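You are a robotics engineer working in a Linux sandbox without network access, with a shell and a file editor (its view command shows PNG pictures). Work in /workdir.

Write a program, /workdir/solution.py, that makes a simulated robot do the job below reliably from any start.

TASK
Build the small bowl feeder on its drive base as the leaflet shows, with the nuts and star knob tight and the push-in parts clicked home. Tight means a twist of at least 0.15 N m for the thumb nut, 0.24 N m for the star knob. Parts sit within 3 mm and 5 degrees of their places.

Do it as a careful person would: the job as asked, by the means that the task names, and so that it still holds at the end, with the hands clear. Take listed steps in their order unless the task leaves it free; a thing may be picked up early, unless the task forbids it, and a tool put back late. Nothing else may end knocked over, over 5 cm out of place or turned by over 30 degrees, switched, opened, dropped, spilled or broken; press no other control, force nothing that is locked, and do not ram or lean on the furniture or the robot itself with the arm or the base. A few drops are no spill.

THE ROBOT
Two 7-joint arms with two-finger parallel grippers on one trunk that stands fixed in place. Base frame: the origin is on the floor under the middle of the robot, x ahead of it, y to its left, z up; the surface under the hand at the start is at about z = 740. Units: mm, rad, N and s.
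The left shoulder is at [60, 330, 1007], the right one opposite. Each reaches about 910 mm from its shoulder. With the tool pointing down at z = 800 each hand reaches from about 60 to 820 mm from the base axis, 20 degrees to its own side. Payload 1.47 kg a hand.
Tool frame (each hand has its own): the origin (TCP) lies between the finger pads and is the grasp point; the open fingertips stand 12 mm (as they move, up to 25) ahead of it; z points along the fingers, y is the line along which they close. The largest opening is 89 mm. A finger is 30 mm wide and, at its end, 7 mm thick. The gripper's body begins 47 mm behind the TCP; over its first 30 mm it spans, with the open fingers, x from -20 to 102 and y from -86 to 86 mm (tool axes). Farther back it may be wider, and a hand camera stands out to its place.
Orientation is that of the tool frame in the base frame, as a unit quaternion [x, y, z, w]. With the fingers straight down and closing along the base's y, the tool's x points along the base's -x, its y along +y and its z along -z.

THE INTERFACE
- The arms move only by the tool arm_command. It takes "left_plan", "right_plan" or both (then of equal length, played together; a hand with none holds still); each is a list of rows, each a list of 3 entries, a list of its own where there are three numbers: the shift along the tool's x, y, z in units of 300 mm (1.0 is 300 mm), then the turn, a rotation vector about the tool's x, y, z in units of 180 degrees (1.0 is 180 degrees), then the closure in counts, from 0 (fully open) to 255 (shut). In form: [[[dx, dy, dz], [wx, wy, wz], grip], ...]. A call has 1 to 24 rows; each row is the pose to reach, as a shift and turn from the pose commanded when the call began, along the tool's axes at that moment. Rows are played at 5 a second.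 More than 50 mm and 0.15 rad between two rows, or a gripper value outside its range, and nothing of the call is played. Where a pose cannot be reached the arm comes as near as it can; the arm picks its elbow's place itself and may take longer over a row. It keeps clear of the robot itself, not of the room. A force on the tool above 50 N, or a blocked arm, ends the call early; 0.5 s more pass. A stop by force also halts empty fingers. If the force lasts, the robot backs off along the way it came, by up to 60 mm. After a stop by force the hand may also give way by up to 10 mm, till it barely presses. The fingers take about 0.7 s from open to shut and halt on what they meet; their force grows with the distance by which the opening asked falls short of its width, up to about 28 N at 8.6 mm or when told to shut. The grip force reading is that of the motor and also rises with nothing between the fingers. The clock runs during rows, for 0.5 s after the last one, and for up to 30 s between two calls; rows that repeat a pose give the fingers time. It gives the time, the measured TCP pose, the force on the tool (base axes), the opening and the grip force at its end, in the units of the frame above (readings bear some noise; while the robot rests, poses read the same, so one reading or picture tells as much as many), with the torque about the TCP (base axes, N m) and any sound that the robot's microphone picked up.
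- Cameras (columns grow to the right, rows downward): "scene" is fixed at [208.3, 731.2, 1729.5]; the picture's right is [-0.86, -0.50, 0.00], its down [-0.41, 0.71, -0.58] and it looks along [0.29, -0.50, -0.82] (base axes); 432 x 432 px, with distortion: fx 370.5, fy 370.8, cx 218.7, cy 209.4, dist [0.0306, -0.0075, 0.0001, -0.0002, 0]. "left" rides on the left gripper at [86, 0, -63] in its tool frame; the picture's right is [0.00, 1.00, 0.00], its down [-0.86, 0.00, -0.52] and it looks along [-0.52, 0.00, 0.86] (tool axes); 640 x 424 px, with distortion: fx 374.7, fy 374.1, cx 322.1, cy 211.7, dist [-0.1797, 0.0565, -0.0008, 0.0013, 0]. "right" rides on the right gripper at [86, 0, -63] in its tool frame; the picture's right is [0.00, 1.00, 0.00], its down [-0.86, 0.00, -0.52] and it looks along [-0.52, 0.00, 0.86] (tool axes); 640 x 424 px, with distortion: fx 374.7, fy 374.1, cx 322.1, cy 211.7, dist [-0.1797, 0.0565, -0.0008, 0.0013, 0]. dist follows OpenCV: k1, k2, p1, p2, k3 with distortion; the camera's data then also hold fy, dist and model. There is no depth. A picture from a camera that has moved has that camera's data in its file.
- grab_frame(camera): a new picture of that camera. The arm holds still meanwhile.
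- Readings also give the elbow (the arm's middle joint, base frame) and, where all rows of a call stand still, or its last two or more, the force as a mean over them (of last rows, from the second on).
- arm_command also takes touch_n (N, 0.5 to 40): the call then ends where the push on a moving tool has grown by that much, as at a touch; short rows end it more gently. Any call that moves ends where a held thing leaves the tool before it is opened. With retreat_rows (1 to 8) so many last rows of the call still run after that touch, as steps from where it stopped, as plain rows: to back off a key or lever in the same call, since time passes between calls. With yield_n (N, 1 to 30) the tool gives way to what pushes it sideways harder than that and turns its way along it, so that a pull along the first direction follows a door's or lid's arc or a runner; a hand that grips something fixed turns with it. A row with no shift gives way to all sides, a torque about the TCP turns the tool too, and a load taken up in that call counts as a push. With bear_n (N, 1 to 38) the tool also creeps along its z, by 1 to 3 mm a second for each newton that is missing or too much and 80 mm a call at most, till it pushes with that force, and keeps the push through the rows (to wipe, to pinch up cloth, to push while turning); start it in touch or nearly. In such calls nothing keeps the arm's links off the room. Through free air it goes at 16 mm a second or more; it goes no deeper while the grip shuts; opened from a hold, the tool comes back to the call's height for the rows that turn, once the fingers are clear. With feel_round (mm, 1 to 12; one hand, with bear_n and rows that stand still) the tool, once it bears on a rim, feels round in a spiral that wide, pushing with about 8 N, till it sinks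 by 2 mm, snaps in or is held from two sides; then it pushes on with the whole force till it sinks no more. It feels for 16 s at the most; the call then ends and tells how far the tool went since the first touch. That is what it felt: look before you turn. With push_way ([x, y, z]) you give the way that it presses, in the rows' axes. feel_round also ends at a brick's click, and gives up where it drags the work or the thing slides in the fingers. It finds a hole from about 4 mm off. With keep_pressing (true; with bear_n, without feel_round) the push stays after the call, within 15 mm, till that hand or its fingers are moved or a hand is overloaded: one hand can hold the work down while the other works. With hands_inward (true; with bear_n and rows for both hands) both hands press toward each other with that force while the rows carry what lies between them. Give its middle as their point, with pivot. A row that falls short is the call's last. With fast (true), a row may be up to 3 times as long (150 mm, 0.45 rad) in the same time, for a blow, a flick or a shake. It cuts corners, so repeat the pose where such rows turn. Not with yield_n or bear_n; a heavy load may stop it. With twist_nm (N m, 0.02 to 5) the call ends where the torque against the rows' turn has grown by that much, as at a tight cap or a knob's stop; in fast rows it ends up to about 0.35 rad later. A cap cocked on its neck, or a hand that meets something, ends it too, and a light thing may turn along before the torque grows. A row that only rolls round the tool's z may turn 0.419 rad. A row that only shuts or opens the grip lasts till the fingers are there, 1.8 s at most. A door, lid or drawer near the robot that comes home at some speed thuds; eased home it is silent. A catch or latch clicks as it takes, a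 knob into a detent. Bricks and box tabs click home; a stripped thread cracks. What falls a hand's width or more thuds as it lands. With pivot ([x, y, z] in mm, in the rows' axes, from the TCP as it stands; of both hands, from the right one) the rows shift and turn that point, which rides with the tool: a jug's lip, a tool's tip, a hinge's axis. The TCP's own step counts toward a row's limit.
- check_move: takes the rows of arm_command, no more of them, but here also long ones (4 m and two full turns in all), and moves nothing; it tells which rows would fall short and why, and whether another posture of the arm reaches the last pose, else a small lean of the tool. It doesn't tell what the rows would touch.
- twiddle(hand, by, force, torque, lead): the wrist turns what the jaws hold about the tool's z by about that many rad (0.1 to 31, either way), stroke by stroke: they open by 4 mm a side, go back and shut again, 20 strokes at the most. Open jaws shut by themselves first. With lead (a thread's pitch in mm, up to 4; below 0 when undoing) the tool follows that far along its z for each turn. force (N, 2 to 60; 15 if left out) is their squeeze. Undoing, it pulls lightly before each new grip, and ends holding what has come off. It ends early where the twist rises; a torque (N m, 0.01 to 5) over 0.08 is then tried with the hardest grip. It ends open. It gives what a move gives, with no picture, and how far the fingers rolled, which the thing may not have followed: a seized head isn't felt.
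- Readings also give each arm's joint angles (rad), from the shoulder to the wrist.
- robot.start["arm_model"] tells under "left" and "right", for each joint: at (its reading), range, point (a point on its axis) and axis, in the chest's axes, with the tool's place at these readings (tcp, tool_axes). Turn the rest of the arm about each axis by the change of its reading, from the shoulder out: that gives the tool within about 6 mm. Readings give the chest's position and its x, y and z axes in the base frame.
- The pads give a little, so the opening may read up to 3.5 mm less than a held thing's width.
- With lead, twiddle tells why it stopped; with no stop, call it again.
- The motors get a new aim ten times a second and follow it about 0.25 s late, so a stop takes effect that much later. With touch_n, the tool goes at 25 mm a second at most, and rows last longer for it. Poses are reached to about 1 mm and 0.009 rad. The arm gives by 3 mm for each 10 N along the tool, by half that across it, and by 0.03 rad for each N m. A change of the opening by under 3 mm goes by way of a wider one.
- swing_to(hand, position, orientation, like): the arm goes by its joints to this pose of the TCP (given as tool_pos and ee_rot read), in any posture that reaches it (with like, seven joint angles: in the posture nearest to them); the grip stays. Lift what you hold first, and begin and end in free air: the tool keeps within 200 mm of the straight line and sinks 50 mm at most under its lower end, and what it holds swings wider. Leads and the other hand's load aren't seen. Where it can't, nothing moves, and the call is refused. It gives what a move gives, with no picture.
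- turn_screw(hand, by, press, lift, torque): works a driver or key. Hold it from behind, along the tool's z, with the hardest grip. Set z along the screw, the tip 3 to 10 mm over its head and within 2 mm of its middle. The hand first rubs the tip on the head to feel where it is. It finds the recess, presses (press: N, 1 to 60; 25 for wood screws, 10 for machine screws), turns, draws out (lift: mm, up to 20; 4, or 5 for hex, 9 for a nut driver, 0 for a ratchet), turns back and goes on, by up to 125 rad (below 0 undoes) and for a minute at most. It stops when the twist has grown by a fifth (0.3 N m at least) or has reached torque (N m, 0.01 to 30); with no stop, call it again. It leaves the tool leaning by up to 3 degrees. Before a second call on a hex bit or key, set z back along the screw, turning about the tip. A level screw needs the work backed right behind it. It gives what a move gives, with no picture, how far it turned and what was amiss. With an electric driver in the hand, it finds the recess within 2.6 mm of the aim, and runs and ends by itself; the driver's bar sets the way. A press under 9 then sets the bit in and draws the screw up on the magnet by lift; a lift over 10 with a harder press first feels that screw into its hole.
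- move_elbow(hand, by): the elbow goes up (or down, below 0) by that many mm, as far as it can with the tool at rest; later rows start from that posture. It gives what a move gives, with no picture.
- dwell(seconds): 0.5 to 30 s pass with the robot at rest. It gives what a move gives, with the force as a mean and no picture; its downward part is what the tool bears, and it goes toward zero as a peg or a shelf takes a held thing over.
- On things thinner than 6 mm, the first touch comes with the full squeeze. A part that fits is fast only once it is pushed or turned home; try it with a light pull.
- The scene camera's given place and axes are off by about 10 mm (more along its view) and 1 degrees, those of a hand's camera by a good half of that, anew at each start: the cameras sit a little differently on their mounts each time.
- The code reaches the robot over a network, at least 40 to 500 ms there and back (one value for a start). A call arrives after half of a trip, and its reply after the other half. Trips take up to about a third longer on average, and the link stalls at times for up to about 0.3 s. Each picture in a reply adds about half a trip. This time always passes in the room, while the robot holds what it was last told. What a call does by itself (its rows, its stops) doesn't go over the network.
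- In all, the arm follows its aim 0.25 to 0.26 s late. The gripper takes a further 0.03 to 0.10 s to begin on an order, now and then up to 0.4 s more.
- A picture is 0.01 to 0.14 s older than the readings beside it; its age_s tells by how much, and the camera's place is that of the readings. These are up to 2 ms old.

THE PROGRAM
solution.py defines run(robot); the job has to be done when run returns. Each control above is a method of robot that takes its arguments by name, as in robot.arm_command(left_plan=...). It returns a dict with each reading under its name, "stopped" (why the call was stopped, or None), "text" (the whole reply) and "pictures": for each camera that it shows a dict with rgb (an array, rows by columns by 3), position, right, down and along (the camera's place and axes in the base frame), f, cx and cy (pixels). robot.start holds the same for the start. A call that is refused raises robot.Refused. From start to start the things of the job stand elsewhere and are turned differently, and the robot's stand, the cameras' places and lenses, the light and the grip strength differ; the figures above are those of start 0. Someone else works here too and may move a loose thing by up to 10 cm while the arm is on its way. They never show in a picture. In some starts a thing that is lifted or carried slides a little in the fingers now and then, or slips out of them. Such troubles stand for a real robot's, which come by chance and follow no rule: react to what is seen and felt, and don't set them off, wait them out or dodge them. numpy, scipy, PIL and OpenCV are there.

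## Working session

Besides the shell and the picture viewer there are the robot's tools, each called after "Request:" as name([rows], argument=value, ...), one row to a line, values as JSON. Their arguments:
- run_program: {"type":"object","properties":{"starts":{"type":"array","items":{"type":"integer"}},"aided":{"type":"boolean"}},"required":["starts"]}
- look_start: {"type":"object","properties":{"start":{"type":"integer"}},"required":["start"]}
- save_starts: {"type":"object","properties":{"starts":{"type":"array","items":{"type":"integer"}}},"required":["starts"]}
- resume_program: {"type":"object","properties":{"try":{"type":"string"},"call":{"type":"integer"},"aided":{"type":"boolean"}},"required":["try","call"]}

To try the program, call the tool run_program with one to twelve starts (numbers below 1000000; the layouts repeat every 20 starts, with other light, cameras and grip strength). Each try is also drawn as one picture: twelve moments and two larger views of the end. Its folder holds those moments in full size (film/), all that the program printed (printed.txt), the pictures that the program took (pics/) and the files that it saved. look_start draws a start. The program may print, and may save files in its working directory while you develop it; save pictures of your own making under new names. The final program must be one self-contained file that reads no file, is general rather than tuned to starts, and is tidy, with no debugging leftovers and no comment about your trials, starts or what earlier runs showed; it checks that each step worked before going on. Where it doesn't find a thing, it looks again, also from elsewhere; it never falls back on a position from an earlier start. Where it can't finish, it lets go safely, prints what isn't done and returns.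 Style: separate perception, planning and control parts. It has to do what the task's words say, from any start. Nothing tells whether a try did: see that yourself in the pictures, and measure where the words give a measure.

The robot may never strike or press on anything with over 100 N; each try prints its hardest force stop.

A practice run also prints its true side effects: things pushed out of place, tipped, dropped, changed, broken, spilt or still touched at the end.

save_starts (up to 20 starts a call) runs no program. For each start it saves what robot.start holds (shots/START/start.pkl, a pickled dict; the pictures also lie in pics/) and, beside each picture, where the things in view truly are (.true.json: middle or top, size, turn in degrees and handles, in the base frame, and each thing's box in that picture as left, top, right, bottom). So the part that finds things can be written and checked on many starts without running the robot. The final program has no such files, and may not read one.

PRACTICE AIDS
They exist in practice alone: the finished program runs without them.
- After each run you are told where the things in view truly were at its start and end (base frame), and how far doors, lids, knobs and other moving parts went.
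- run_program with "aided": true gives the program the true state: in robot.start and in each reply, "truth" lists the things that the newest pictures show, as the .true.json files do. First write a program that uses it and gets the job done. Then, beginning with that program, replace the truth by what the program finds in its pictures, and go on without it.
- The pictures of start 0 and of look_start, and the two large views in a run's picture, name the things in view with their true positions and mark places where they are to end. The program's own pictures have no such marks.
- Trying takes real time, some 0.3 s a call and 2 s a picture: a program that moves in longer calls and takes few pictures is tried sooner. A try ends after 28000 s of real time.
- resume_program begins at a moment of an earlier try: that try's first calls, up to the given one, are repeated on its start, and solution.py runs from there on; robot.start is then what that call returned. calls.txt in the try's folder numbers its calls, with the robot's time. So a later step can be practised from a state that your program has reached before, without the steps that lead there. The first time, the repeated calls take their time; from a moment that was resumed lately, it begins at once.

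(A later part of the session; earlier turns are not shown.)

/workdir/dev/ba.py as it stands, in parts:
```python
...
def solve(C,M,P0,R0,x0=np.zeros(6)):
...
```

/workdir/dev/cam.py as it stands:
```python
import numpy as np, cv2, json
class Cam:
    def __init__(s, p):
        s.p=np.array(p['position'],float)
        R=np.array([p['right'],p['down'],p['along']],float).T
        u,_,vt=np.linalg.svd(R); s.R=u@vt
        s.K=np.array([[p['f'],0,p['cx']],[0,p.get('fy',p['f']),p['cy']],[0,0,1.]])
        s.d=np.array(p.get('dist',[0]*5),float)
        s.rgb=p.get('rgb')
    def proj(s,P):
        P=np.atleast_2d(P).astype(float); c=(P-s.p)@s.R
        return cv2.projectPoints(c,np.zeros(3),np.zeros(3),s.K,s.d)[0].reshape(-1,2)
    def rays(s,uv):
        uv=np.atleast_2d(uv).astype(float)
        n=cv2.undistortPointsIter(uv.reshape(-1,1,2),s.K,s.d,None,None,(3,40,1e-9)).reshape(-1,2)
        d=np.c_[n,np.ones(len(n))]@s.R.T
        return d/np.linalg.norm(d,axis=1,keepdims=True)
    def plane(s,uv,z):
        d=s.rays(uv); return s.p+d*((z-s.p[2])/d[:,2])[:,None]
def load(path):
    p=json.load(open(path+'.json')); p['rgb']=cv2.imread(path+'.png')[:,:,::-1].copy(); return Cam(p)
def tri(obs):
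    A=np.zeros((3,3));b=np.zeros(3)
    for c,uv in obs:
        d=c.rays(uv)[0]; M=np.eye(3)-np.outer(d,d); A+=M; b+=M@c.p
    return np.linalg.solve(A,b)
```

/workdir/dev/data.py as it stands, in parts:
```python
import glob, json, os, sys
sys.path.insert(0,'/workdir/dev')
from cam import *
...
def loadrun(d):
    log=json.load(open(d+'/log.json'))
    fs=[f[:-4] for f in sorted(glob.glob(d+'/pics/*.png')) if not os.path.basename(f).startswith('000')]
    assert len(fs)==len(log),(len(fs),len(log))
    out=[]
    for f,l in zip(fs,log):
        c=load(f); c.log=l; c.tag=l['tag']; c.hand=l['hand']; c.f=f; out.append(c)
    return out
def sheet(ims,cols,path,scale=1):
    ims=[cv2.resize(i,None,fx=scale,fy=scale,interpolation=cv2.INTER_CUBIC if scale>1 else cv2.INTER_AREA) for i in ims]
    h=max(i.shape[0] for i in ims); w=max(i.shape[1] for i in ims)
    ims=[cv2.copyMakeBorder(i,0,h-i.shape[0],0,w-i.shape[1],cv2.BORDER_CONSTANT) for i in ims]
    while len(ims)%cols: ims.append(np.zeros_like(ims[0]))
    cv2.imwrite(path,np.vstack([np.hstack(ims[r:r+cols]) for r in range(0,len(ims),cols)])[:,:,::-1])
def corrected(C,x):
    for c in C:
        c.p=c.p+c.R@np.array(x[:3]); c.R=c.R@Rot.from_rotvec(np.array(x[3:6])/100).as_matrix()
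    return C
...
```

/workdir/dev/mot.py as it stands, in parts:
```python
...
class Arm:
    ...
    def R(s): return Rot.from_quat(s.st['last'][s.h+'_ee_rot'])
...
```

View /workdir/v/b.png

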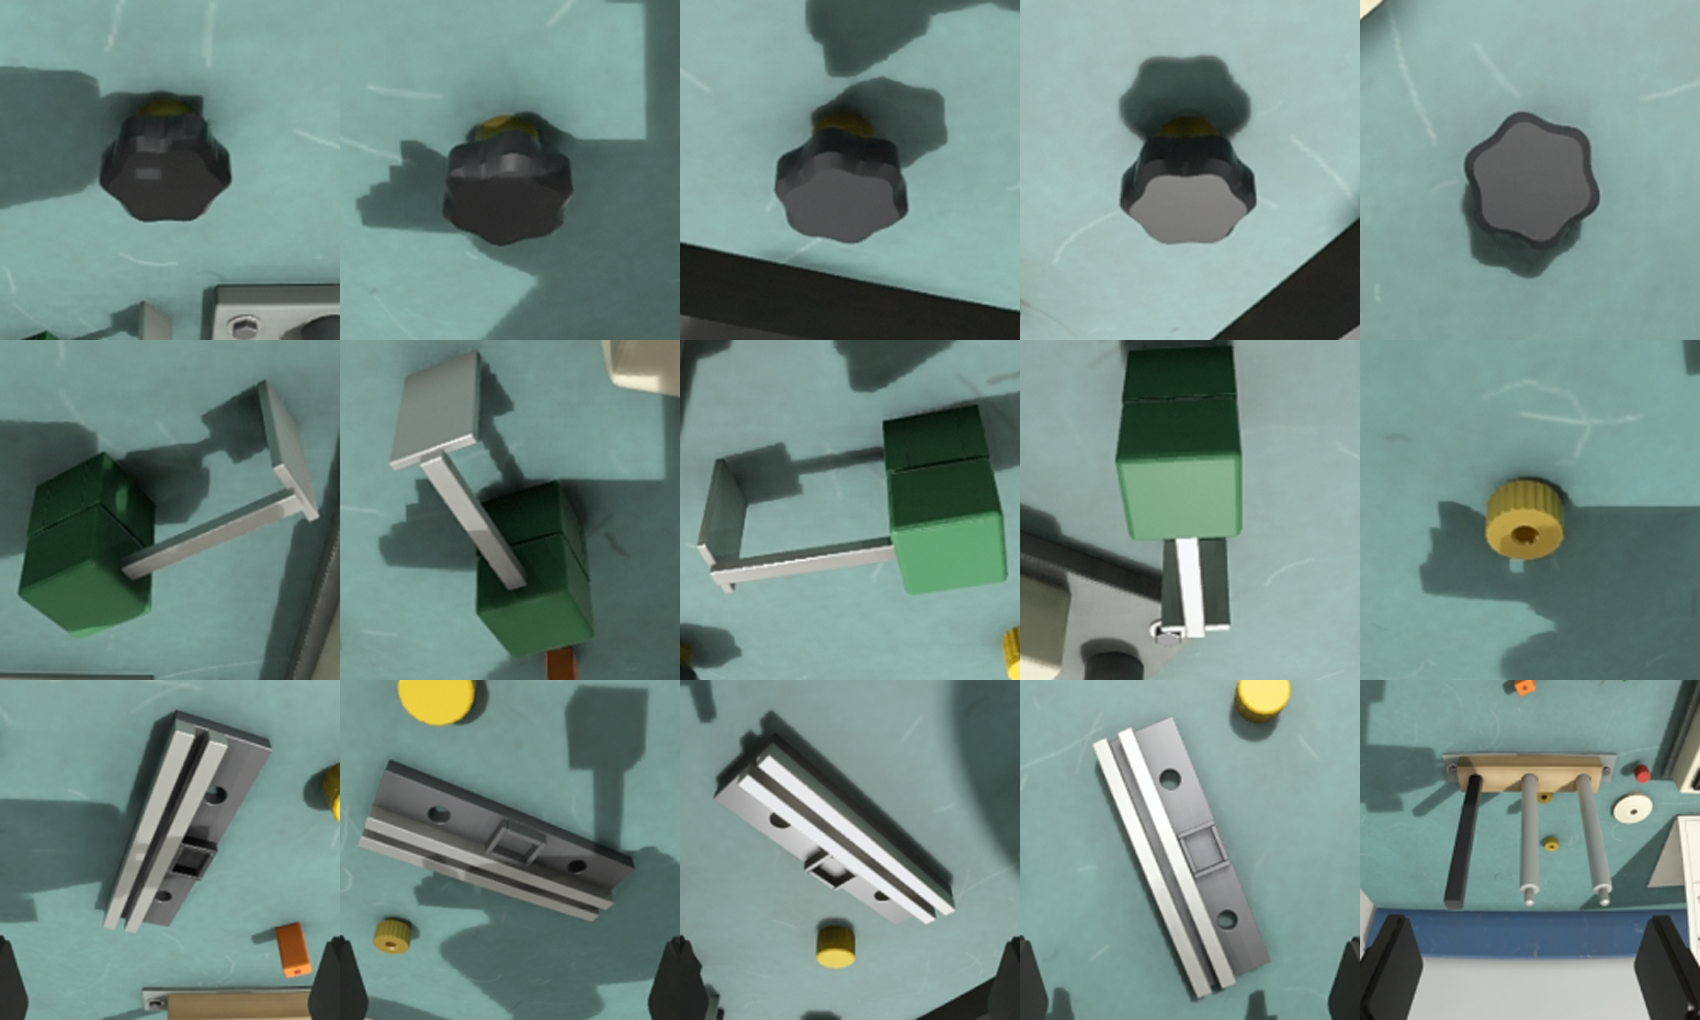

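```bash
cd /workdir; cat >> dev/data.py <<'EOF'
def planeview(c,O,U,V,ur,vr,res=0.25,grid=10,gamma=0.7):
    us=np.arange(ur[0],ur[1],res); vs=np.arange(vr[0],vr[1],res)
    A,B=np.meshgrid(us,vs); P=np.array(O)+A.reshape(-1,1)*np.array(U)+B.reshape(-1,1)*np.array(V)
    q=(P-c.p)@c.R; n=q[:,:2]/np.maximum(q[:,2:],1); r2=(n**2).sum(1); k1,k2,p1,p2,_=c.d; f=1+k1*r2+k2*r2*r2
    u=(n[:,0]*f+2*p1*n[:,0]*n[:,1]+p2*(r2+2*n[:,0]**2))*c.K[0,0]+c.K[0,2]; v=(n[:,1]*f+p1*(r2+2*n[:,1]**2)+2*p2*n[:,0]*n[:,1])*c.K[1,1]+c.K[1,2]
    im=cv2.remap((255*(c.rgb/255.)**gamma).astype('u1'),u.reshape(A.shape).astype('f4'),v.reshape(A.shape).astype('f4'),cv2.INTER_CUBIC)
    ov=im.copy()
    for a in np.arange(np.ceil(ur[0]/grid)*grid,ur[1],grid):
        x=int(round((a-ur[0])/res)); cv2.line(ov,(x,0),(x,im.shape[0]),(255,255,0) if a else (255,0,0),1)
        if (a/grid)%2==0: cv2.putText(im,'%d'%a,(x+1,11),0,.4,(255,0,255),1); cv2.putText(ov,'%d'%a,(x+1,11),0,.4,(255,0,255),1)
    for a in np.arange(np.ceil(vr[0]/grid)*grid,vr[1],grid):
        y=int(round((a-vr[0])/res)); cv2.line(ov,(0,y),(im.shape[1],y),(255,255,0) if a else (255,0,0),1)
        if (a/grid)%2==0: cv2.putText(im,'%d'%a,(1,y-2),0,.4,(255,0,255),1); cv2.putText(ov,'%d'%a,(1,y-2),0,.4,(255,0,255),1)
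    return cv2.addWeighted(im,.7,ov,.3,0)
EOF
python3 -c "
import sys; sys.path.insert(0,'dev')
from data import *
C=loadrun('runs/004_start0')
ims=[]
for i in (36,37,38,39):
    c=C[i]; R=Rot.from_quat(c.log['left_ee_rot']).as_matrix(); O=np.array(c.log['left_tool_pos'])
    ims.append(planeview(c,O,R[:,1] if i<39 else R[:,0],R[:,2],(-95,95) if i<39 else (-70,120),(-230,40),0.42))
sheet(ims,4,'v/a.png')
"
```

```text
(no output)
```

View /workdir/v/a.png

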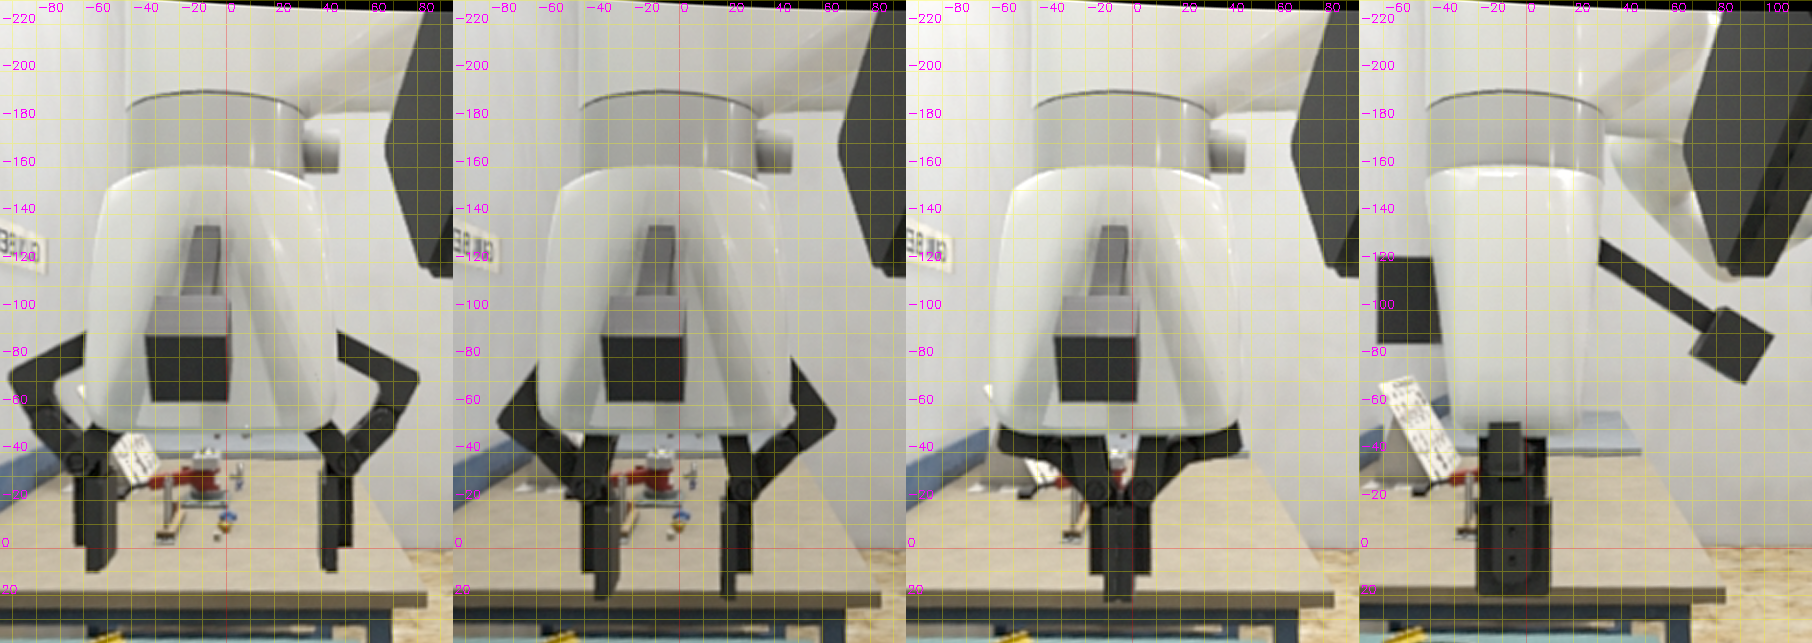

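```bash
cd /workdir; python3 -c "
import sys; sys.path.insert(0,'dev')
from data import *
import pickle
C=corrected(loadrun('runs/004_start0')[:36],pickle.load(open('dev/ba4.pkl','rb'))[0])
def T(*o): return tri([(C[i],(np.array(uv)+.5-np.array(off))/1.4-.5) for i,uv,off in o])
A,B,D,E=(0,0),(896,0),(0,594),(896,594)
print('core top',T((10,(391,399),A),(12,(1320,355),B)))
print('plate corner',T((10,(678,216),A),(12,(1612,97),B)))
print('bolt',T((10,(643,227),A),(12,(1577,112),B)))
print('post sock',T((15,(462,746),D),(17,(1482,961),E),(12,(1066,269),B)))
print('fuse',T((15,(463,927),D),(17,(1315,906),E)))
print('shaft',T((15,(359,966),D),(17,(1319,781),E)))
print('sock1',T((15,(170,808),D),(17,(1528,654),E)))
print('sock2',T((15,(240,943),D),(17,(1363,648),E)))
print('relay',T((15,(553,939),D),(17,(1270,984),E)),T((15,(603,844),D),(17,(1360,1060),E)))
print('box',T((15,(340,1015),D),(17,(1251,726),E)),T((15,(613,800),D),(17,(1385,1077),E)))
print('pocket',T((10,(345,142),A),(12,(1502,203),B)),T((10,(462,226),A),(12,(1427,317),B)))
"

```

```text
core top [529.29 155.84 851.76]
plate corner [481.96 195.44 962.02]
bolt [485.32 196.63 948.69]
post sock [564.38  51.02 783.65]
fuse [542.17 -14.54 792.88]
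shaft [497.39 -14.15 798.08]
sock1 [435.99  71.   767.45]
sock2 [435.85   1.08 766.26]
relay [573.54 -31.81 791.79] [600.94   2.78 798.14]
box [473.92 -41.41 784.11] [611.79  13.77 787.09]
pocket [478.04 204.26 793.54] [530.   197.49 789.42]
```

```bash
cd /workdir; python3 -c "
import sys; sys.path.insert(0,'dev')
from data import *
import pickle
C=corrected(loadrun('runs/004_start0')[:36],pickle.load(open('dev/ba4.pkl','rb'))[0])
def T(*o): return tri([(C[i],(np.array(uv)+.5-np.array(off))/1.4-.5) for i,uv,off in o])
A,B,D,E=(0,0),(896,0),(0,594),(896,594)
print(T((10,(345,142),A),(12,(1499,197),B)),T((10,(462,226),A),(12,(1427,317),B)))
print(T((15,(527,857),D),(17,(1360,986),E)),T((15,(613,923),D),(17,(1271,1056),E)))
O=lambda z:(529.3,155.8,z)
sheet([planeview(C[1],O(748),(0,1,0),(1,0,0),(-215,100),(-115,105),0.36),planeview(C[13],O(781),(0,1,0),(1,0,0),(-85,85),(-85,85),0.28)],2,'v/a.png')
"

```

```text
[477.09 203.64 788.98] [530.   197.49 789.42]
[574.24   2.8  786.48] [598.09 -29.63 800.07]
```

View /workdir/v/a.png

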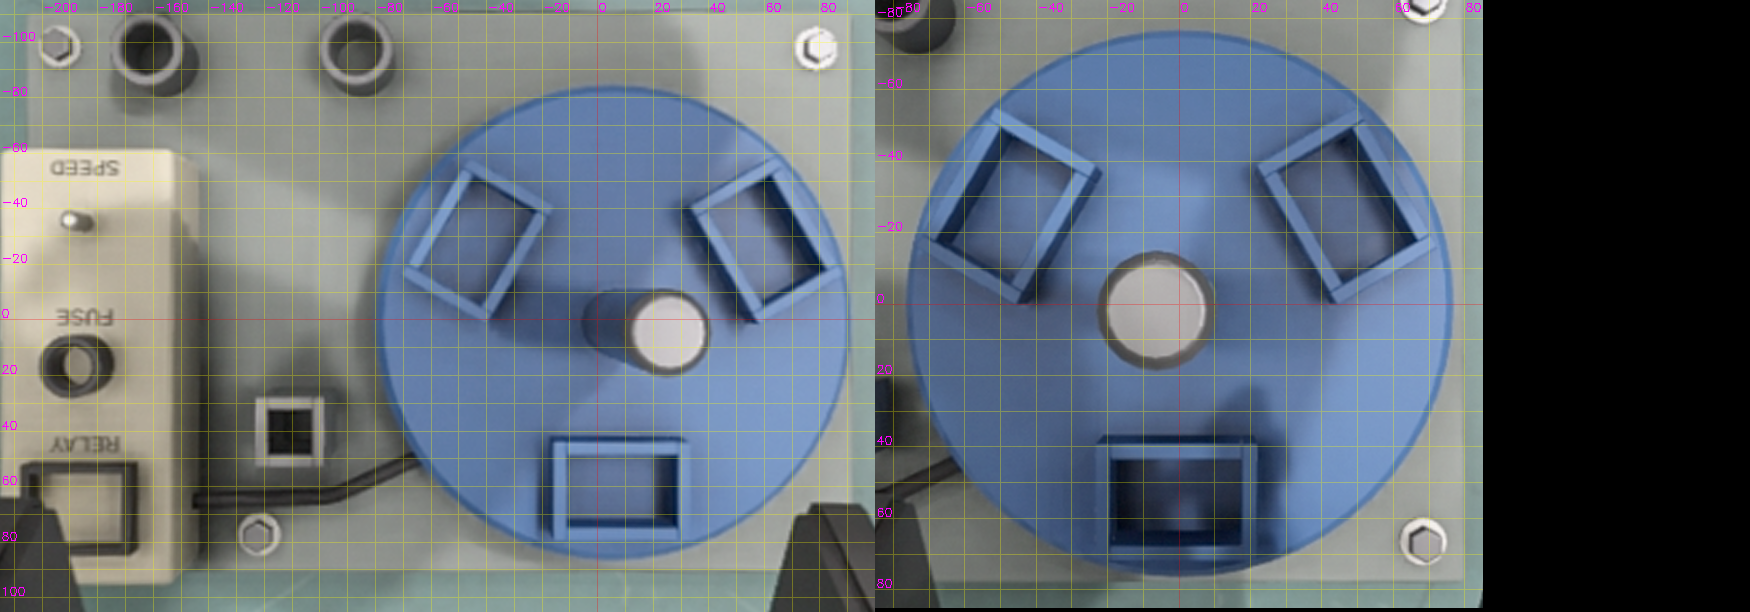

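```bash
mkdir -p /workdir/src; cd /workdir; cat > src/00_head.py <<'EOF'
"""Builds the small bowl feeder on its drive base.

The file has five parts: the shapes of the kit, perception (finding those shapes in
the hand cameras' pictures), planning (reach and clearance), control (moving, gripping,
fitting, screwing) and the job itself. Lengths are in mm, angles in rad, forces in N,
and poses are 4 x 4 matrices in the robot's base frame.
"""
import itertools
from dataclasses import dataclass, field

import cv2
import numpy as np
from scipy.spatial.transform import Rotation

PI = np.pi
TABLE_Z = 740.0
UP = np.array([0.0, 0.0, 1.0])


def pose(position=(0, 0, 0), turn=(0, 0, 0)):
    """A pose from a position and a rotation vector."""
    result = np.eye(4)
    result[:3, :3] = cv2.Rodrigues(np.asarray(turn, float))[0]
    result[:3, 3] = position
    return result


def upright(x=0.0, y=0.0, z=0.0, yaw=0.0):
    c, s = np.cos(yaw), np.sin(yaw)
    return np.array([[c, -s, 0, x], [s, c, 0, y], [0, 0, 1, z], [0, 0, 0, 1.0]])


def inverse(frame):
    result = np.eye(4)
    result[:3, :3] = frame[:3, :3].T
    result[:3, 3] = -frame[:3, 3] @ frame[:3, :3]
    return result


def place(frame, points):
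    """Points given in a frame, as seen from outside it."""
    return np.asarray(points, float) @ frame[:3, :3].T + frame[:3, 3]


def shifted(frame, by):
    result = frame.copy()
    result[:3, 3] += by
    return result


def rotation_vector(frame):
    return Rotation.from_matrix(frame[:3, :3]).as_rotvec()


def yaw_of(frame):
    return np.arctan2(frame[1, 0], frame[0, 0])


def wrap(angle, period=2 * PI):
    return (angle + period / 2) % period - period / 2


def unit(vectors):
    return vectors / np.maximum(np.linalg.norm(vectors, axis=-1, keepdims=True), 1e-9)


def distance(a, b):
    return float(np.linalg.norm(a[:3, 3] - b[:3, 3]))


EOF
cat > src/10_solids.py <<'EOF'
# ======================================================================================
# Shapes
# ======================================================================================

def circle(radius, z, x=0.0, y=0.0, sides=24, start=0.0):
    angle = start + np.arange(sides) * 2 * PI / sides
    return np.c_[x + radius * np.cos(angle), y + radius * np.sin(angle), np.full(sides, z)]


def oblong(length, width, z, x=0.0, y=0.0):
    return np.array([[1, 1, 0], [-1, 1, 0], [-1, -1, 0], [1, -1, 0]]) * [length / 2, width / 2, 0] + [x, y, z]


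class Solid:
    """A convex body between two level outlines, with the rims of any holes in its top."""

    def __init__(self, foot, head, colour, smooth=False, holes=()):
        self.foot, self.head, self.colour, self.smooth, self.holes = foot, head, colour, smooth, holes
        sides = unit(np.cross(np.roll(foot, -1, 0) - foot, head - foot))
        self.normals = np.vstack([sides, UP, -UP])
        self.offsets = (self.normals * np.vstack([foot, head[:1], foot[:1]])).sum(1)

    def moved(self, frame):
        return Solid(place(frame, self.foot), place(frame, self.head), self.colour, self.smooth,
                     [place(frame, hole) for hole in self.holes])

    def edges(self):
        """Rows of: start, end, and the normals of the two faces where only an outline shows."""
        rows = [np.c_[ring, np.roll(ring, -1, 0), np.zeros((len(ring), 6))]
                for ring in (self.foot, self.head, *self.holes)]
        sides = self.normals[:-2] * self.smooth
        return np.vstack(rows + [np.c_[self.foot, self.head, sides, np.roll(sides, 1, 0)]])

    def hides(self, points, eye):
        """Whether the body lies between each point and the eye."""
        outside = points @ self.normals.T - self.offsets + 0.25
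        growth = (eye - points) @ self.normals.T
        crossing = -outside / np.where(np.abs(growth) < 1e-9, 1e-9, growth)
        enters = np.where(growth < 0, crossing, 0).max(1)
        leaves = np.where(growth >= 0, crossing, 1).min(1)
        return enters < leaves


def block(length, width, z0, z1, colour, x=0.0, y=0.0, holes=()):
    return Solid(oblong(length, width, z0, x, y), oblong(length, width, z1, x, y), colour, holes=holes)


def drum(radius, z0, z1, colour, x=0.0, y=0.0, top=None, bore=None, sides=24):
    holes = [circle(bore, z1, x, y, sides)] if bore else []
    return Solid(circle(radius, z0, x, y, sides), circle(top or radius, z1, x, y, sides), colour, True, holes)


def socket(length, width, wall, z0, z1, colour, x=0.0, y=0.0):
    """Four walls round a pocket of the given size."""
    return block(length + 2 * wall, width + 2 * wall, z0, z1, colour, x, y, [oblong(length, width, z1, x, y)])


def thrice(*solids):
    return [solid.moved(upright(yaw=k * 2 * PI / 3)) for k in range(3) for solid in solids]


EOF
cat > dev/fitdims.py <<'EOF'
import sys; sys.path.insert(0,'/workdir/dev')
from data import *
exec(open('/workdir/src/00_head.py').read()); exec(open('/workdir/src/10_solids.py').read())
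def prj(c,P,x=None):
    p,R=c.p,c.R
    if x is not None: p=p+R@x[:3]; R=R@cv2.Rodrigues(np.array(x[3:6])/100)[0]
    q=(P-p)@R; n=q[:,:2]/np.maximum(q[:,2:],1); r2=(n**2).sum(1); k1,k2,p1,p2,_=c.d
    s=1; ex=np.zeros(4)
    if x is not None and len(x)>6: ex=x[6:10]
    k1=k1+ex[3]/100
    f=1+k1*r2+k2*r2*r2
    return np.c_[(n[:,0]*f+2*p1*n[:,0]*n[:,1]+p2*(r2+2*n[:,0]**2))*(c.K[0,0]+ex[0])+c.K[0,2]+ex[1],(n[:,1]*f+p1*(r2+2*n[:,1]**2)+2*p2*n[:,0]*n[:,1])*(c.K[1,1]+ex[0])+c.K[1,2]+ex[2]]
def fingermask(uv):
    u=np.abs(uv[:,0]-322); return ~((uv[:,1]>280)&(u>110)&(u<200+(uv[:,1]-280)*.75))
def samples(c,solids,F,x,sp=3):
    E=np.vstack([s.edges() for s in solids]); eye=place(inverse(F),c.p+c.R@x[:3])
    v=eye-E[:,:3]; keep=np.where((E[:,6:9]*v).sum(1)*(E[:,9:12]*v).sum(1)<=0)[0]
    a=prj(c,place(F,E[keep,:3]),x); b=prj(c,place(F,E[keep,3:6]),x)
    n=np.clip(np.round(np.linalg.norm(a-b,axis=1)/sp),1,60).astype(int)
    idx=np.repeat(keep,n); fr=np.concatenate([(np.arange(k)+.5)/k for k in n])[:,None]
    P=E[idx,:3]*(1-fr)+E[idx,3:6]*fr
    ok=np.ones(len(P),bool)
    for s in solids: ok&=~s.hides(P,eye)
    uv=prj(c,place(F,P),x); ok&=(uv[:,0]>8)&(uv[:,0]<632)&(uv[:,1]>8)&(uv[:,1]<416)&fingermask(uv)
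    idx,fr,P,uv=idx[ok],fr[ok],P[ok],uv[ok]
    t=unit(prj(c,place(F,P+unit(E[idx,3:6]-E[idx,:3])*.1),x)-uv)
    return idx,fr,uv,np.c_[-t[:,1],t[:,0]]
def measure(c,uv,n,sig):
    if not hasattr(c,'img'): c.img=cv2.GaussianBlur(c.rgb.astype('f4'),(0,0),0.6)
    R=max(2.,2.2*sig); s=np.arange(-R-.5,R+.51,.25); t=np.c_[n[:,1],-n[:,0]]
    pr=0
    for k in (-1,0,1):
        q=(uv+t*k)[:,None]+n[:,None]*s[None,:,None]
        pr=pr+cv2.remap(c.img,q[...,0].astype('f4'),q[...,1].astype('f4'),cv2.INTER_CUBIC)/3
    g=np.linalg.norm(pr[:,4:]-pr[:,:-4],axis=2); s=s[2:-2]
    pk=np.zeros_like(g); m=(g[:,1:-1]>=g[:,:-2])&(g[:,1:-1]>g[:,2:]); pk[:,1:-1]=np.where(m,g[:,1:-1],0)
    sc=pk/(pk+30)*np.exp(-.5*(s/sig)**2); j=np.clip(sc.argmax(1),1,len(s)-2); i=np.arange(len(j))
    a,b,d=g[i,j-1],g[i,j],g[i,j+1]; off=s[j]+.25*np.clip(.5*(a-d)/np.minimum(a-2*b+d,-1e-6),-1,1)
    return off,np.where(sc.max(1)>0,b*b/(b*b+15**2),0)
def fitdims(C,build,D,free,x=None,xfree=(),sigs=(3,2,2,1.5,1,1,.8,.8),prior=3.):
    x=np.zeros(10) if x is None else np.r_[x,np.zeros(10-len(x))]; D=dict(D); D0=dict(D)
    def geo(D):
        s=build(D); return s,np.vstack([a.edges() for a in s]),upright(D['X'],D['Y'],740+D.get('Z',0),np.radians(D['yaw']))
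    for sig in sigs:
        S,E,F=geo(D); obs=[]
        for c in C:
            idx,fr,uv,n=samples(c,S,F,x)
            if len(idx)<3: continue
            off,w=measure(c,uv,n,sig); obs.append((c,idx,fr,uv,n,off,w))
        def pred(E,F,x): return np.concatenate([((prj(c,place(F,E[i,:3]*(1-f)+E[i,3:6]*f),x)-uv)*n).sum(1) for c,i,f,uv,n,_,_ in obs])
        J=[]
        for k in free:
            D2=dict(D); D2[k]+=.01; J.append(pred(*geo(D2)[1:],x)/.01)
        for k in xfree:
            x2=x.copy(); x2[k]+=.01; J.append(pred(E,F,x2)/.01)
        J=np.array(J).T; r=np.concatenate([o[5] for o in obs]); w=np.concatenate([o[6] for o in obs]); d=np.zeros(J.shape[1])
        for _ in range(6):
            W=w/(1+((r-J@d)/(.5*sig))**2)**2
            H=J.T@(J*W[:,None])+np.eye(len(d))/prior**2*5; d=np.linalg.solve(H,J.T@(W*r))
        for k,a in zip(free,d): D[k]+=a
        for k,a in zip(xfree,d[len(free):]): x[k]+=a
    sd=np.sqrt(np.diag(np.linalg.inv(H)))
    print('  '.join('%s=%.2f%s'%(k,D[k],'?' if s>.25 else '') for k,s in zip(free,sd)),'| x',x,'| med res %.2f'%np.median(abs(r[w>.5])))
    return D,x
def overlay(c,build,D,x=None,size=420,pad=10):
    x=np.zeros(10) if x is None else np.r_[x,np.zeros(10-len(x))]
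    F=upright(D['X'],D['Y'],740+D.get('Z',0),np.radians(D['yaw']))
    _,_,uv,_=samples(c,build(D),F,x,2)
    if len(uv)==0: return np.zeros((size,size,3),'u1')
    m=(uv.min(0)+uv.max(0))/2; s=size/((uv.max(0)-uv.min(0)).max()+2*pad)
    M=np.array([[s,0,size/2-m[0]*s],[0,s,size/2-m[1]*s]])
    im=cv2.warpAffine((255*(c.rgb/255.)**.7).astype('u1'),M,(size,size),flags=cv2.INTER_CUBIC)
    for p in uv*s+M[:,2]: cv2.circle(im,tuple(np.round(p*16).astype(int)),14,(255,0,255),-1,cv2.LINE_AA,4)
    return im
EOF
cat > dev/m_base.py <<'EOF'
from fitdims import *
def base(D):
    class d: pass
    d.__dict__  # noqa
    g=D.get
    return [block(g('pl'),g('pw'),0,g('ph'),'grey',g('px'),g('py')),
      drum(g('dr'),g('ph'),g('dh')-g('dc'),'blue',sides=64), drum(g('dr'),g('dh')-g('dc'),g('dh'),'blue',top=g('dr')-g('dc2'),sides=64),
      drum(g('cr'),g('dh'),g('ch')-2,'dark'),drum(g('cr'),g('ch')-2,g('ch'),'dark',top=g('cr2')),
      *thrice(socket(g('kl'),g('kw'),g('kt'),g('dh'),g('kh'),'blue',g('kx'),g('ky'))),
      block(g('bl'),g('bw'),g('ph'),g('bh'),'cream',g('bx'),g('by')),
      drum(g('sr'),g('bh'),g('sh'),'grey',g('sx'),g('sy')),
      drum(g('fr'),g('bh'),g('fh'),'dark',g('fx'),g('fy'),bore=g('fb')),
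      socket(g('rl'),g('rw'),g('rt'),g('bh'),g('rh'),'dark',g('rx'),g('ry')),
      socket(g('ql'),g('ql'),g('qt'),g('ph'),g('qh'),'dark',g('qx'),g('qy')),
      drum(g('tr'),g('ph'),g('th'),'dark',g('t1x'),g('t1y'),bore=g('tb')),drum(g('tr'),g('ph'),g('th'),'dark',g('t2x'),g('t2y'),bore=g('tb'))]
D=dict(X=529.3,Y=155.8,yaw=0,pl=198,pw=290,ph=10,px=-10,py=-57,dr=76,dh=36,dc=2,dc2=2,cr=11,cr2=9,ch=112,kl=23,kw=32,kt=4,kh=48,kx=54,ky=0,
 bl=138,bw=50,bh=45,bx=13.5,by=-170,sr=3,sh=58,sx=-32,sy=-170,fr=9.5,fh=54,fx=13,fy=-170,fb=6.5,rl=23,rw=29,rt=3,rh=51,rx=57,ry=-170,ql=15,qt=3.5,qh=43,qx=35,qy=-105,tr=12.5,th=27,t1x=-93.3,t1y=-85,t2x=-93.3,t2y=-155,tb=8.5)
if __name__=='__main__':
    import pickle
    C=loadrun('runs/004_start0')[:22]; x=pickle.load(open('dev/ba4.pkl','rb'))[0]
    D,x=fitdims(C,base,D,list(D),x,sigs=(3,3,2,2,1.5))
    D,x=fitdims(C,base,D,list(D),x,range(6),sigs=(1.5,1,1,.8,.8))
    fitdims(C,base,D,list(D),x,range(10),sigs=(1,1,.8,.8))
    pickle.dump((D,x),open('dev/base.pkl','wb'))
    sheet([overlay(C[i],base,D,x,850) for i in (12,15)],2,'v/a.png')
EOF
cd /workdir; time PYTHONPATH=dev python3 dev/m_base.py
```

```text
Traceback (most recent call last):
  File "/workdir/dev/m_base.py", line 1, in <module>
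    from fitdims import *
  File "/workdir/dev/fitdims.py", line 2, in <module>
    from data import *
  File "/workdir/dev/data.py", line 3, in <module>
    from cam import *
  File "/workdir/dev/cam.py", line 1, in <module>
    import numpy as np, cv2, json
ModuleNotFoundError: No module named 'cv2'

real	0m0.266s
user	0m0.324s
sys	0m0.033s
```

View /workdir/v/a.png

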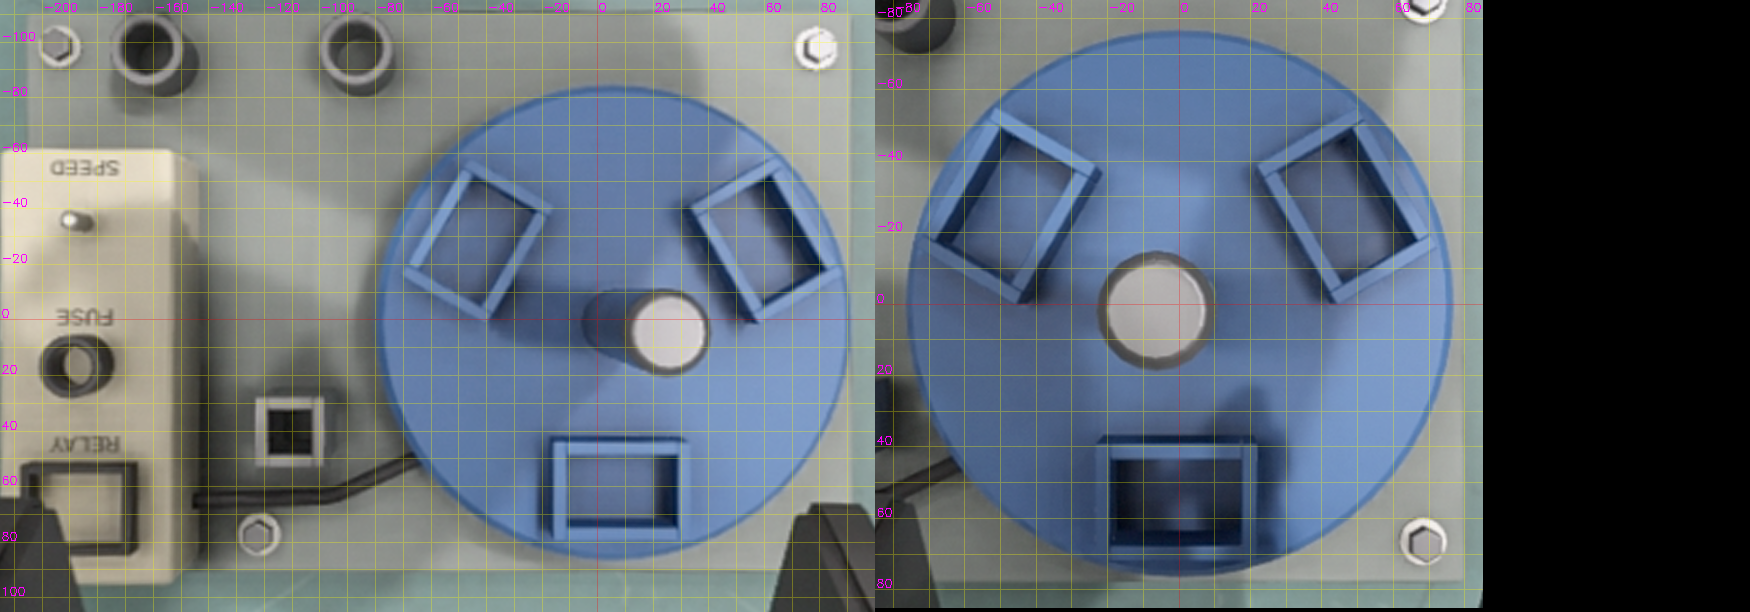

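```bash
cd /workdir; echo $PYTHONPATH; time python3 dev/m_base.py
```

```text
X=529.36  Y=155.85  yaw=0.02  pl=198.54  pw=293.68  ph=11.56  px=-10.22  py=-57.34  dr=78.04  dh=40.33  dc=3.26  dc2=2.95  cr=10.87  cr2=8.74  ch=114.62  kl=23.07  kw=35.07  kt=3.71  kh=52.91  kx=52.03  ky=-0.03  bl=139.07  bw=55.20  bh=44.84  bx=13.85  by=-170.05  sr=2.78  sh=57.92  sx=-32.12  sy=-170.54  fr=9.70  fh=56.92  fx=12.99  fy=-170.36  fb=6.37  rl=21.24  rw=26.63  rt=4.30  rh=45.72  rx=59.05  ry=-171.21  ql=14.76  qt=3.74  qh=43.76  qx=34.99  qy=-105.06  tr=12.16  th=31.78  t1x=-91.59  t1y=-84.92  t2x=-91.62  t2y=-155.00  tb=9.26 | x [  2.11  -1.49 -10.8    0.01  -0.13  -0.1    0.     0.     0.     0.  ] | med res 0.26
X=529.35  Y=155.86  yaw=0.05  pl=198.30  pw=293.48  ph=11.70  px=-10.22  py=-57.38  dr=77.99  dh=40.30  dc=3.16  dc2=2.95  cr=10.88  cr2=8.70  ch=114.59  kl=23.07  kw=35.06  kt=3.72  kh=52.89  kx=52.02  ky=-0.04  bl=139.19  bw=55.38  bh=44.60  bx=13.89  by=-170.03  sr=2.83  sh=57.95  sx=-32.14  sy=-170.45  fr=9.72  fh=57.00  fx=12.94  fy=-170.28  fb=6.33  rl=21.30  rw=26.69  rt=4.24  rh=45.64  rx=59.03  ry=-171.17  ql=14.75  qt=3.74  qh=43.86  qx=34.94  qy=-105.01  tr=12.13  th=31.85  t1x=-91.54  t1y=-84.90  t2x=-91.61  t2y=-154.94  tb=9.26 | x [  2.33  -1.58 -10.7   -0.04  -0.2   -0.16   0.     0.     0.     0.  ] | med res 0.24
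X=529.35  Y=155.87  yaw=0.04  pl=198.25  pw=293.52  ph=11.77  px=-10.22  py=-57.36  dr=78.01  dh=40.33  dc=3.16  dc2=2.95  cr=10.87  cr2=8.63  ch=114.54  kl=23.07  kw=35.07  kt=3.72  kh=52.90  kx=52.03  ky=-0.04  bl=139.47  bw=55.54  bh=44.28  bx=13.96  by=-170.08  sr=2.92  sh=58.07  sx=-32.11  sy=-170.32  fr=9.71  fh=57.11  fx=12.98  fy=-170.26  fb=6.33  rl=21.27  rw=26.64  rt=4.29  rh=45.72  rx=59.09  ry=-171.15  ql=14.75  qt=3.74  qh=43.89  qx=34.97  qy=-105.00  tr=12.13  th=31.97  t1x=-91.54  t1y=-84.92  t2x=-91.62  t2y=-154.99  tb=9.28 | x [  2.16  -1.7  -10.96   0.29  -0.5   -0.17   0.27  -1.42  -1.42   0.05] | med res 0.23
real	0m33.721s
user	0m51.186s
sys	0m0.635s
```

View /workdir/v/a.png

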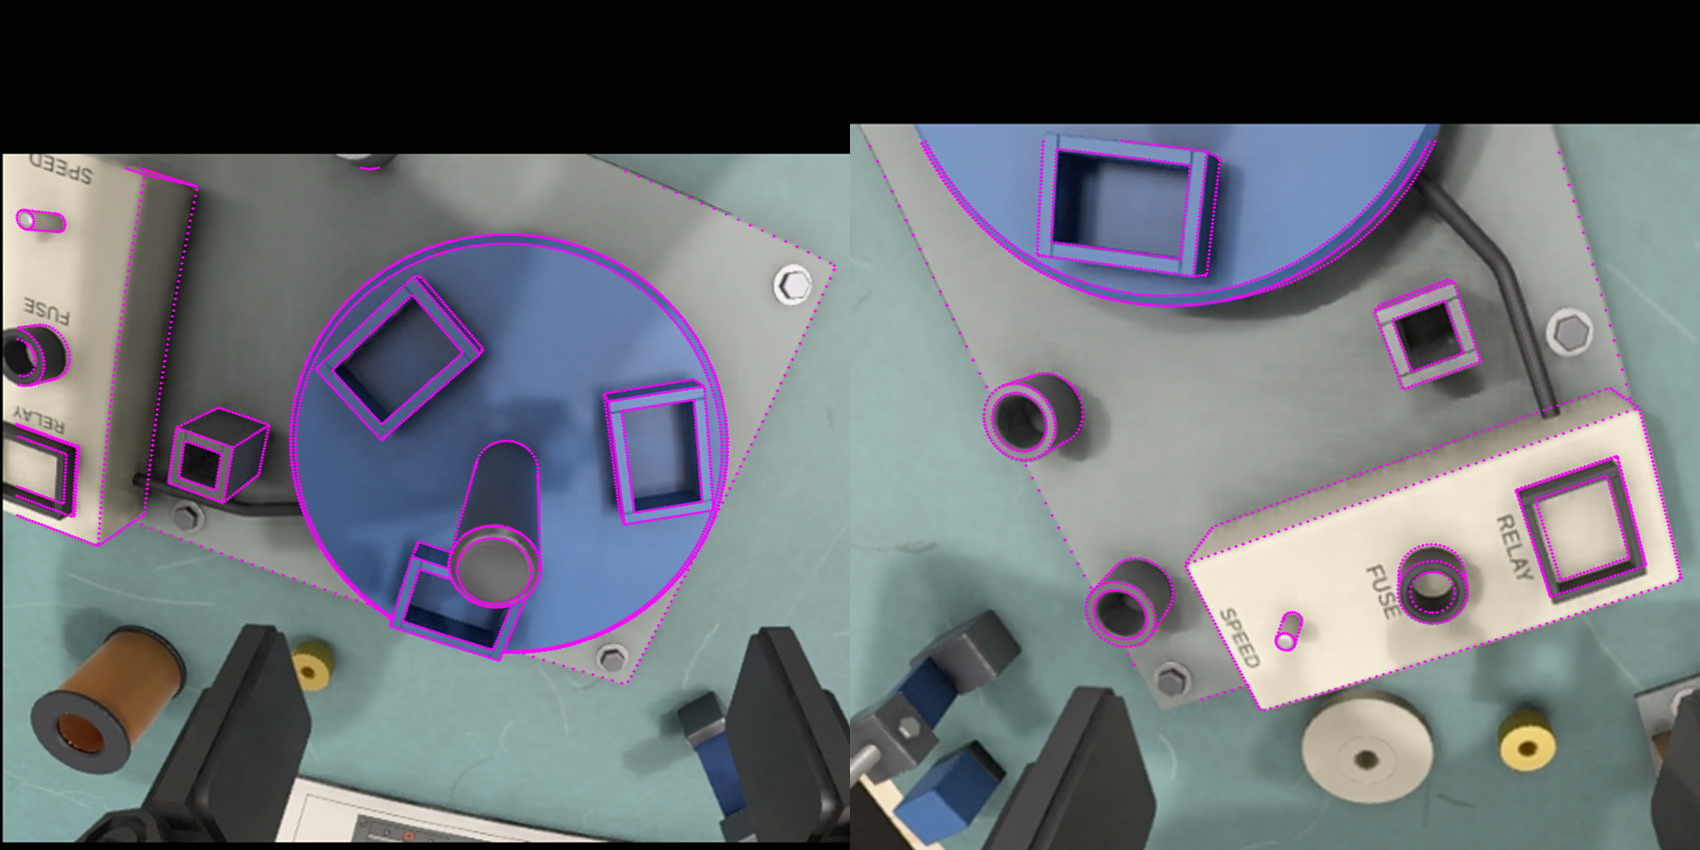

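```bash
cd /workdir; cat > dev/m_parts.py <<'EOF'
from fitdims import *
import pickle, m_base
DB,x4=pickle.load(open('dev/base.pkl','rb'))
C=loadrun('runs/004_start0')[:36]
def near(C,X,Y,Z,dmax=300):
    out=[]
    for c in C:
        P=np.array([[X,Y,740.+Z]]); uv=prj(c,P)
        if np.linalg.norm(P-c.p)<dmax and ((P-c.p)@c.R)[0,2]>0.6*np.linalg.norm(P-c.p) and 25<uv[0,0]<615 and 25<uv[0,1]<400 and fingermask(uv)[0]: out.append(c)
    return sorted(out,key=lambda c:np.linalg.norm(P-c.p))
def spring(D):
    g=D.get
    return [block(g('fl'),g('fw'),0,g('fh'),'d'),Solid(oblong(g('lt'),g('lw'),g('fh'),g('l0')),oblong(g('lt'),g('lw'),g('t0'),g('l1')),'b'),
       block(g('tl'),g('tw'),g('t0'),g('t1'),'d',g('tx')),drum(g('sr'),g('t1'),g('sh'),'g',g('tx'))]
def plate(D):
    g=D.get
    return [drum(g('r'),0,g('h'),'r',sides=32),*thrice(block(g('R')-22,g('aw'),0,g('h'),'r',(g('R')+22)/2-5),drum(g('er'),0,g('h'),'r',g('R'),bore=g('eb'))),
      drum(g('hr'),g('h'),g('hh'),'r'),Solid(circle(g('xr'),g('hh'),sides=6,start=np.radians(g('xa'))),circle(g('xr'),g('xh'),sides=6,start=np.radians(g('xa'))),'g'),drum(g('sr'),g('xh'),g('sh'),'g')]
class Open(Solid):
    def hides(s,p,e): return np.zeros(len(p),bool)
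def bowl(D):
    g=D.get
    return [Open(circle(g('ri'),g('h'),sides=64),circle(g('r'),g('h')+.01,sides=64),'g',True),
       Solid(circle(g('hr'),g('hh')-1),circle(g('hr'),g('hh')),'w',True,[circle(g('xr'),g('hh'),sides=6,start=np.radians(g('xa')))]),
       block(g('cl'),g('cw'),g('c0'),g('c1'),'y',g('cx'),g('cy'))]
def coil(D):
    g=D.get
    return [drum(g('R'),0,g('t'),'d'),drum(g('r'),g('t'),g('h')-g('t'),'c'),drum(g('R'),g('h')-g('t'),g('h'),'d',bore=g('b'))]
def cyl(D): return [drum(D['r'],0,D['h'],'y',bore=D.get('b'))]
def cone(D): return [drum(D['r'],0,D['h0'],'y',sides=32),drum(D['r'],D['h0'],D['h'],'y',top=D['r2'],bore=D['b'],sides=32)]
def fuse(D): return [drum(D['r0'],0,D['h0'],'y'),drum(D['r'],D['h0'],D['h'],'y')]
def box(D): return [block(D['l'],D['w'],0,D['h'],'b')]
def relay(D): return [block(D['l0'],D['w0'],0,D['h0'],'b'),block(D['l'],D['w'],D['h0'],D['h'],'b')]
def go(name,C,b,D,x,fix=(),**k):
    print(name,len(C),end=': ')
    D,_=fitdims(C,b,D,[k for k in D if k not in fix],x,**k); ims.extend(overlay(c,b,D,x,290) for c in (C[0],C[min(2,len(C)-1)])); return D
ims=[]
if __name__=='__main__':
    for rh,rx in ((52,58),(53,61)):
        D=dict(DB); D.update(rl=24,rw=29,rt=3,rh=rh,rx=rx,ry=-170)
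        fitdims(C[:22],m_base.base,D,['rl','rw','rt','rh','rx','ry'],x4)
    go('spring',C[22:27],spring,dict(X=340.5,Y=339,yaw=-75,fl=34,fw=22,fh=16,lt=4,lw=19,l0=-8,l1=8,t0=62,t1=77,tl=22,tw=22,tx=8,sr=3,sh=97),x4,sigs=(5,4,3,3,2,2,1,1))
    p=tri([(C[27],(200+(672-432)/1.8,90+(745-432)/1.8)),(C[28],(200+(1098-864)/1.8,90+(690-432)/1.8)),(C[30],(200+170/1.8,90+(1098-864)/1.8))]); print(p)
    for i,uv in ((27,(200+(630-432)/1.8,90+(473-432)/1.8)),): h=C[i].plane(uv,748)[0]-p; print(np.hypot(*h[:2]),np.degrees(np.arctan2(h[1],h[0])))
    go('plate',C[27:31],plate,dict(X=p[0],Y=p[1],yaw=np.degrees(np.arctan2(h[1],h[0])),r=30,h=8,R=np.hypot(*h[:2]),aw=18,er=11,eb=3.6,hr=17,hh=30,xr=10,xa=15,xh=42,sr=4,sh=67),x4,sigs=(5,4,3,3,2,2,1,1))
    go('coil',near(C,709,15,30),coil,dict(X=709,Y=15,yaw=0,R=23,r=21,t=3,h=56,b=11.5),x4,['yaw'])
    go('nut',near(C,549,-109,10),cyl,dict(X=549,Y=-109,yaw=0,r=10.5,h=14,b=3),x4,['yaw'])
    go('cone',near(C,488,-96,10),cone,dict(X=488,Y=-96,yaw=0,r=25,h0=7,h=12,r2=10,b=4.5),x4,['yaw'])
    p=tri([(C[15],(743/1.4,(934-594)/1.4)),(C[17],((1172-896)/1.4,(1152-594)/1.4))]); print(p)
    go('knob',near(C,*p[:2],10),cyl,dict(X=p[0],Y=p[1],yaw=0,r=12,h=p[2]-740),x4,['yaw'])
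    go('relay',near(C,311,-55,10),relay,dict(X=311,Y=-55,yaw=9,l0=28,w0=23,h0=7,l=28,w=23,h=36),x4)
    go('sensor',near(C,682,-254,10,400),box,dict(X=682,Y=-254,yaw=-72,l=15,w=12,h=30),x4)
    sheet(ims,6,'v/a.png')
    c=C[35]; print(tri([(C[31],(200+(647-432)/1.8,90+(1055-864)/1.8)),(C[33],(200+(1076-864)/1.8,90+(1061-864)/1.8)),(C[35],(200+(1503-1296)/1.8,90+(1090-864)/1.8))]))
EOF
time python3 dev/m_parts.py
```

```text
rl=22.79  rw=28.85  rt=2.75  rh=53.51  rx=58.05  ry=-170.21 | x [  2.33  -1.58 -10.7   -0.04  -0.2   -0.16   0.     0.     0.     0.  ] | med res 0.23
rl=25.55  rw=28.78  rt=2.80  rh=53.47  rx=59.46  ry=-170.20 | x [  2.33  -1.58 -10.7   -0.04  -0.2   -0.16   0.     0.     0.     0.  ] | med res 0.23
spring 5: X=338.67  Y=342.48  yaw=-74.74  fl=33.07  fw=21.30  fh=21.95  lt=0.00  lw=19.45  l0=-9.52  l1=10.80?  t0=62.56  t1=75.96  tl=31.03  tw=21.84  tx=11.88  sr=2.93  sh=97.44 | x [  2.33  -1.58 -10.7   -0.04  -0.2   -0.16   0.     0.     0.     0.  ] | med res 0.34
[320.93 163.74 807.55]
49.05837620065295 121.12473587306923
plate 4: X=321.22  Y=163.22  yaw=118.45  r=30.92  h=7.91  R=52.41  aw=20.72  er=12.36  eb=4.06  hr=18.81  hh=31.85  xr=9.61  xa=9.37?  xh=40.64  sr=2.89  sh=67.04 | x [  2.33  -1.58 -10.7   -0.04  -0.2   -0.16   0.     0.     0.     0.  ] | med res 0.29
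coil 2: X=708.81  Y=14.68  R=24.29  r=22.07  t=0.90  h=54.43?  b=11.78 | x [  2.33  -1.58 -10.7   -0.04  -0.2   -0.16   0.     0.     0.     0.  ] | med res 0.28
nut 5: X=548.79  Y=-108.76  r=10.65  h=14.99?  b=3.70 | x [  2.33  -1.58 -10.7   -0.04  -0.2   -0.16   0.     0.     0.     0.  ] | med res 0.17
cone 8: X=487.54  Y=-95.10  r=25.98  h0=7.45  h=11.62  r2=11.23  b=4.59 | x [  2.33  -1.58 -10.7   -0.04  -0.2   -0.16   0.     0.     0.     0.  ] | med res 0.15
[660.46 -80.72 759.97]
knob 1: X=661.87?  Y=-80.07?  r=11.63?  h=19.91? | x [  2.33  -1.58 -10.7   -0.04  -0.2   -0.16   0.     0.     0.     0.  ] | med res 0.10
relay 1: X=310.83?  Y=-54.53?  yaw=10.08?  l0=27.12?  w0=21.02?  h0=7.28?  l=26.78?  w=21.33?  h=35.24? | x [  2.33  -1.58 -10.7   -0.04  -0.2   -0.16   0.     0.     0.     0.  ] | med res 0.15
sensor 0: Traceback (most recent call last):
  File "/workdir/dev/m_parts.py", line 52, in <module>
    go('sensor',near(C,682,-254,10,400),box,dict(X=682,Y=-254,yaw=-72,l=15,w=12,h=30),x4)
    ~~^^^^^^^^^^^^^^^^^^^^^^^^^^^^^^^^^^^^^^^^^^^^^^^^^^^^^^^^^^^^^^^^^^^^^^^^^^^^^^^^^^^
  File "/workdir/dev/m_parts.py", line 36, in go
    D,_=fitdims(C,b,D,[k for k in D if k not in fix],x,**k); ims.extend(overlay(c,b,D,x,290) for c in (C[0],C[min(2,len(C)-1)])); return D
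        ~~~~~~~^^^^^^^^^^^^^^^^^^^^^^^^^^^^^^^^^^^^^^^^^^^^
  File "/workdir/dev/fitdims.py", line 53, in fitdims
    D2=dict(D); D2[k]+=.01; J.append(pred(*geo(D2)[1:],x)/.01)
                                     ~~~~^^^^^^^^^^^^^^^^
  File "/workdir/dev/fitdims.py", line 50, in pred
    def pred(E,F,x): return np.concatenate([((prj(c,place(F,E[i,:3]*(1-f)+E[i,3:6]*f),x)-uv)*n).sum(1) for c,i,f,uv,n,_,_ in obs])
                            ~~~~~~~~~~~~~~^^^^^^^^^^^^^^^^^^^^^^^^^^^^^^^^^^^^^^^^^^^^^^^^^^^^^^^^^^^^^^^^^^^^^^^^^^^^^^^^^^^^^^^^
ValueError: need at least one array to concatenate

real	0m24.646s
user	0m41.855s
sys	0m1.132s
```

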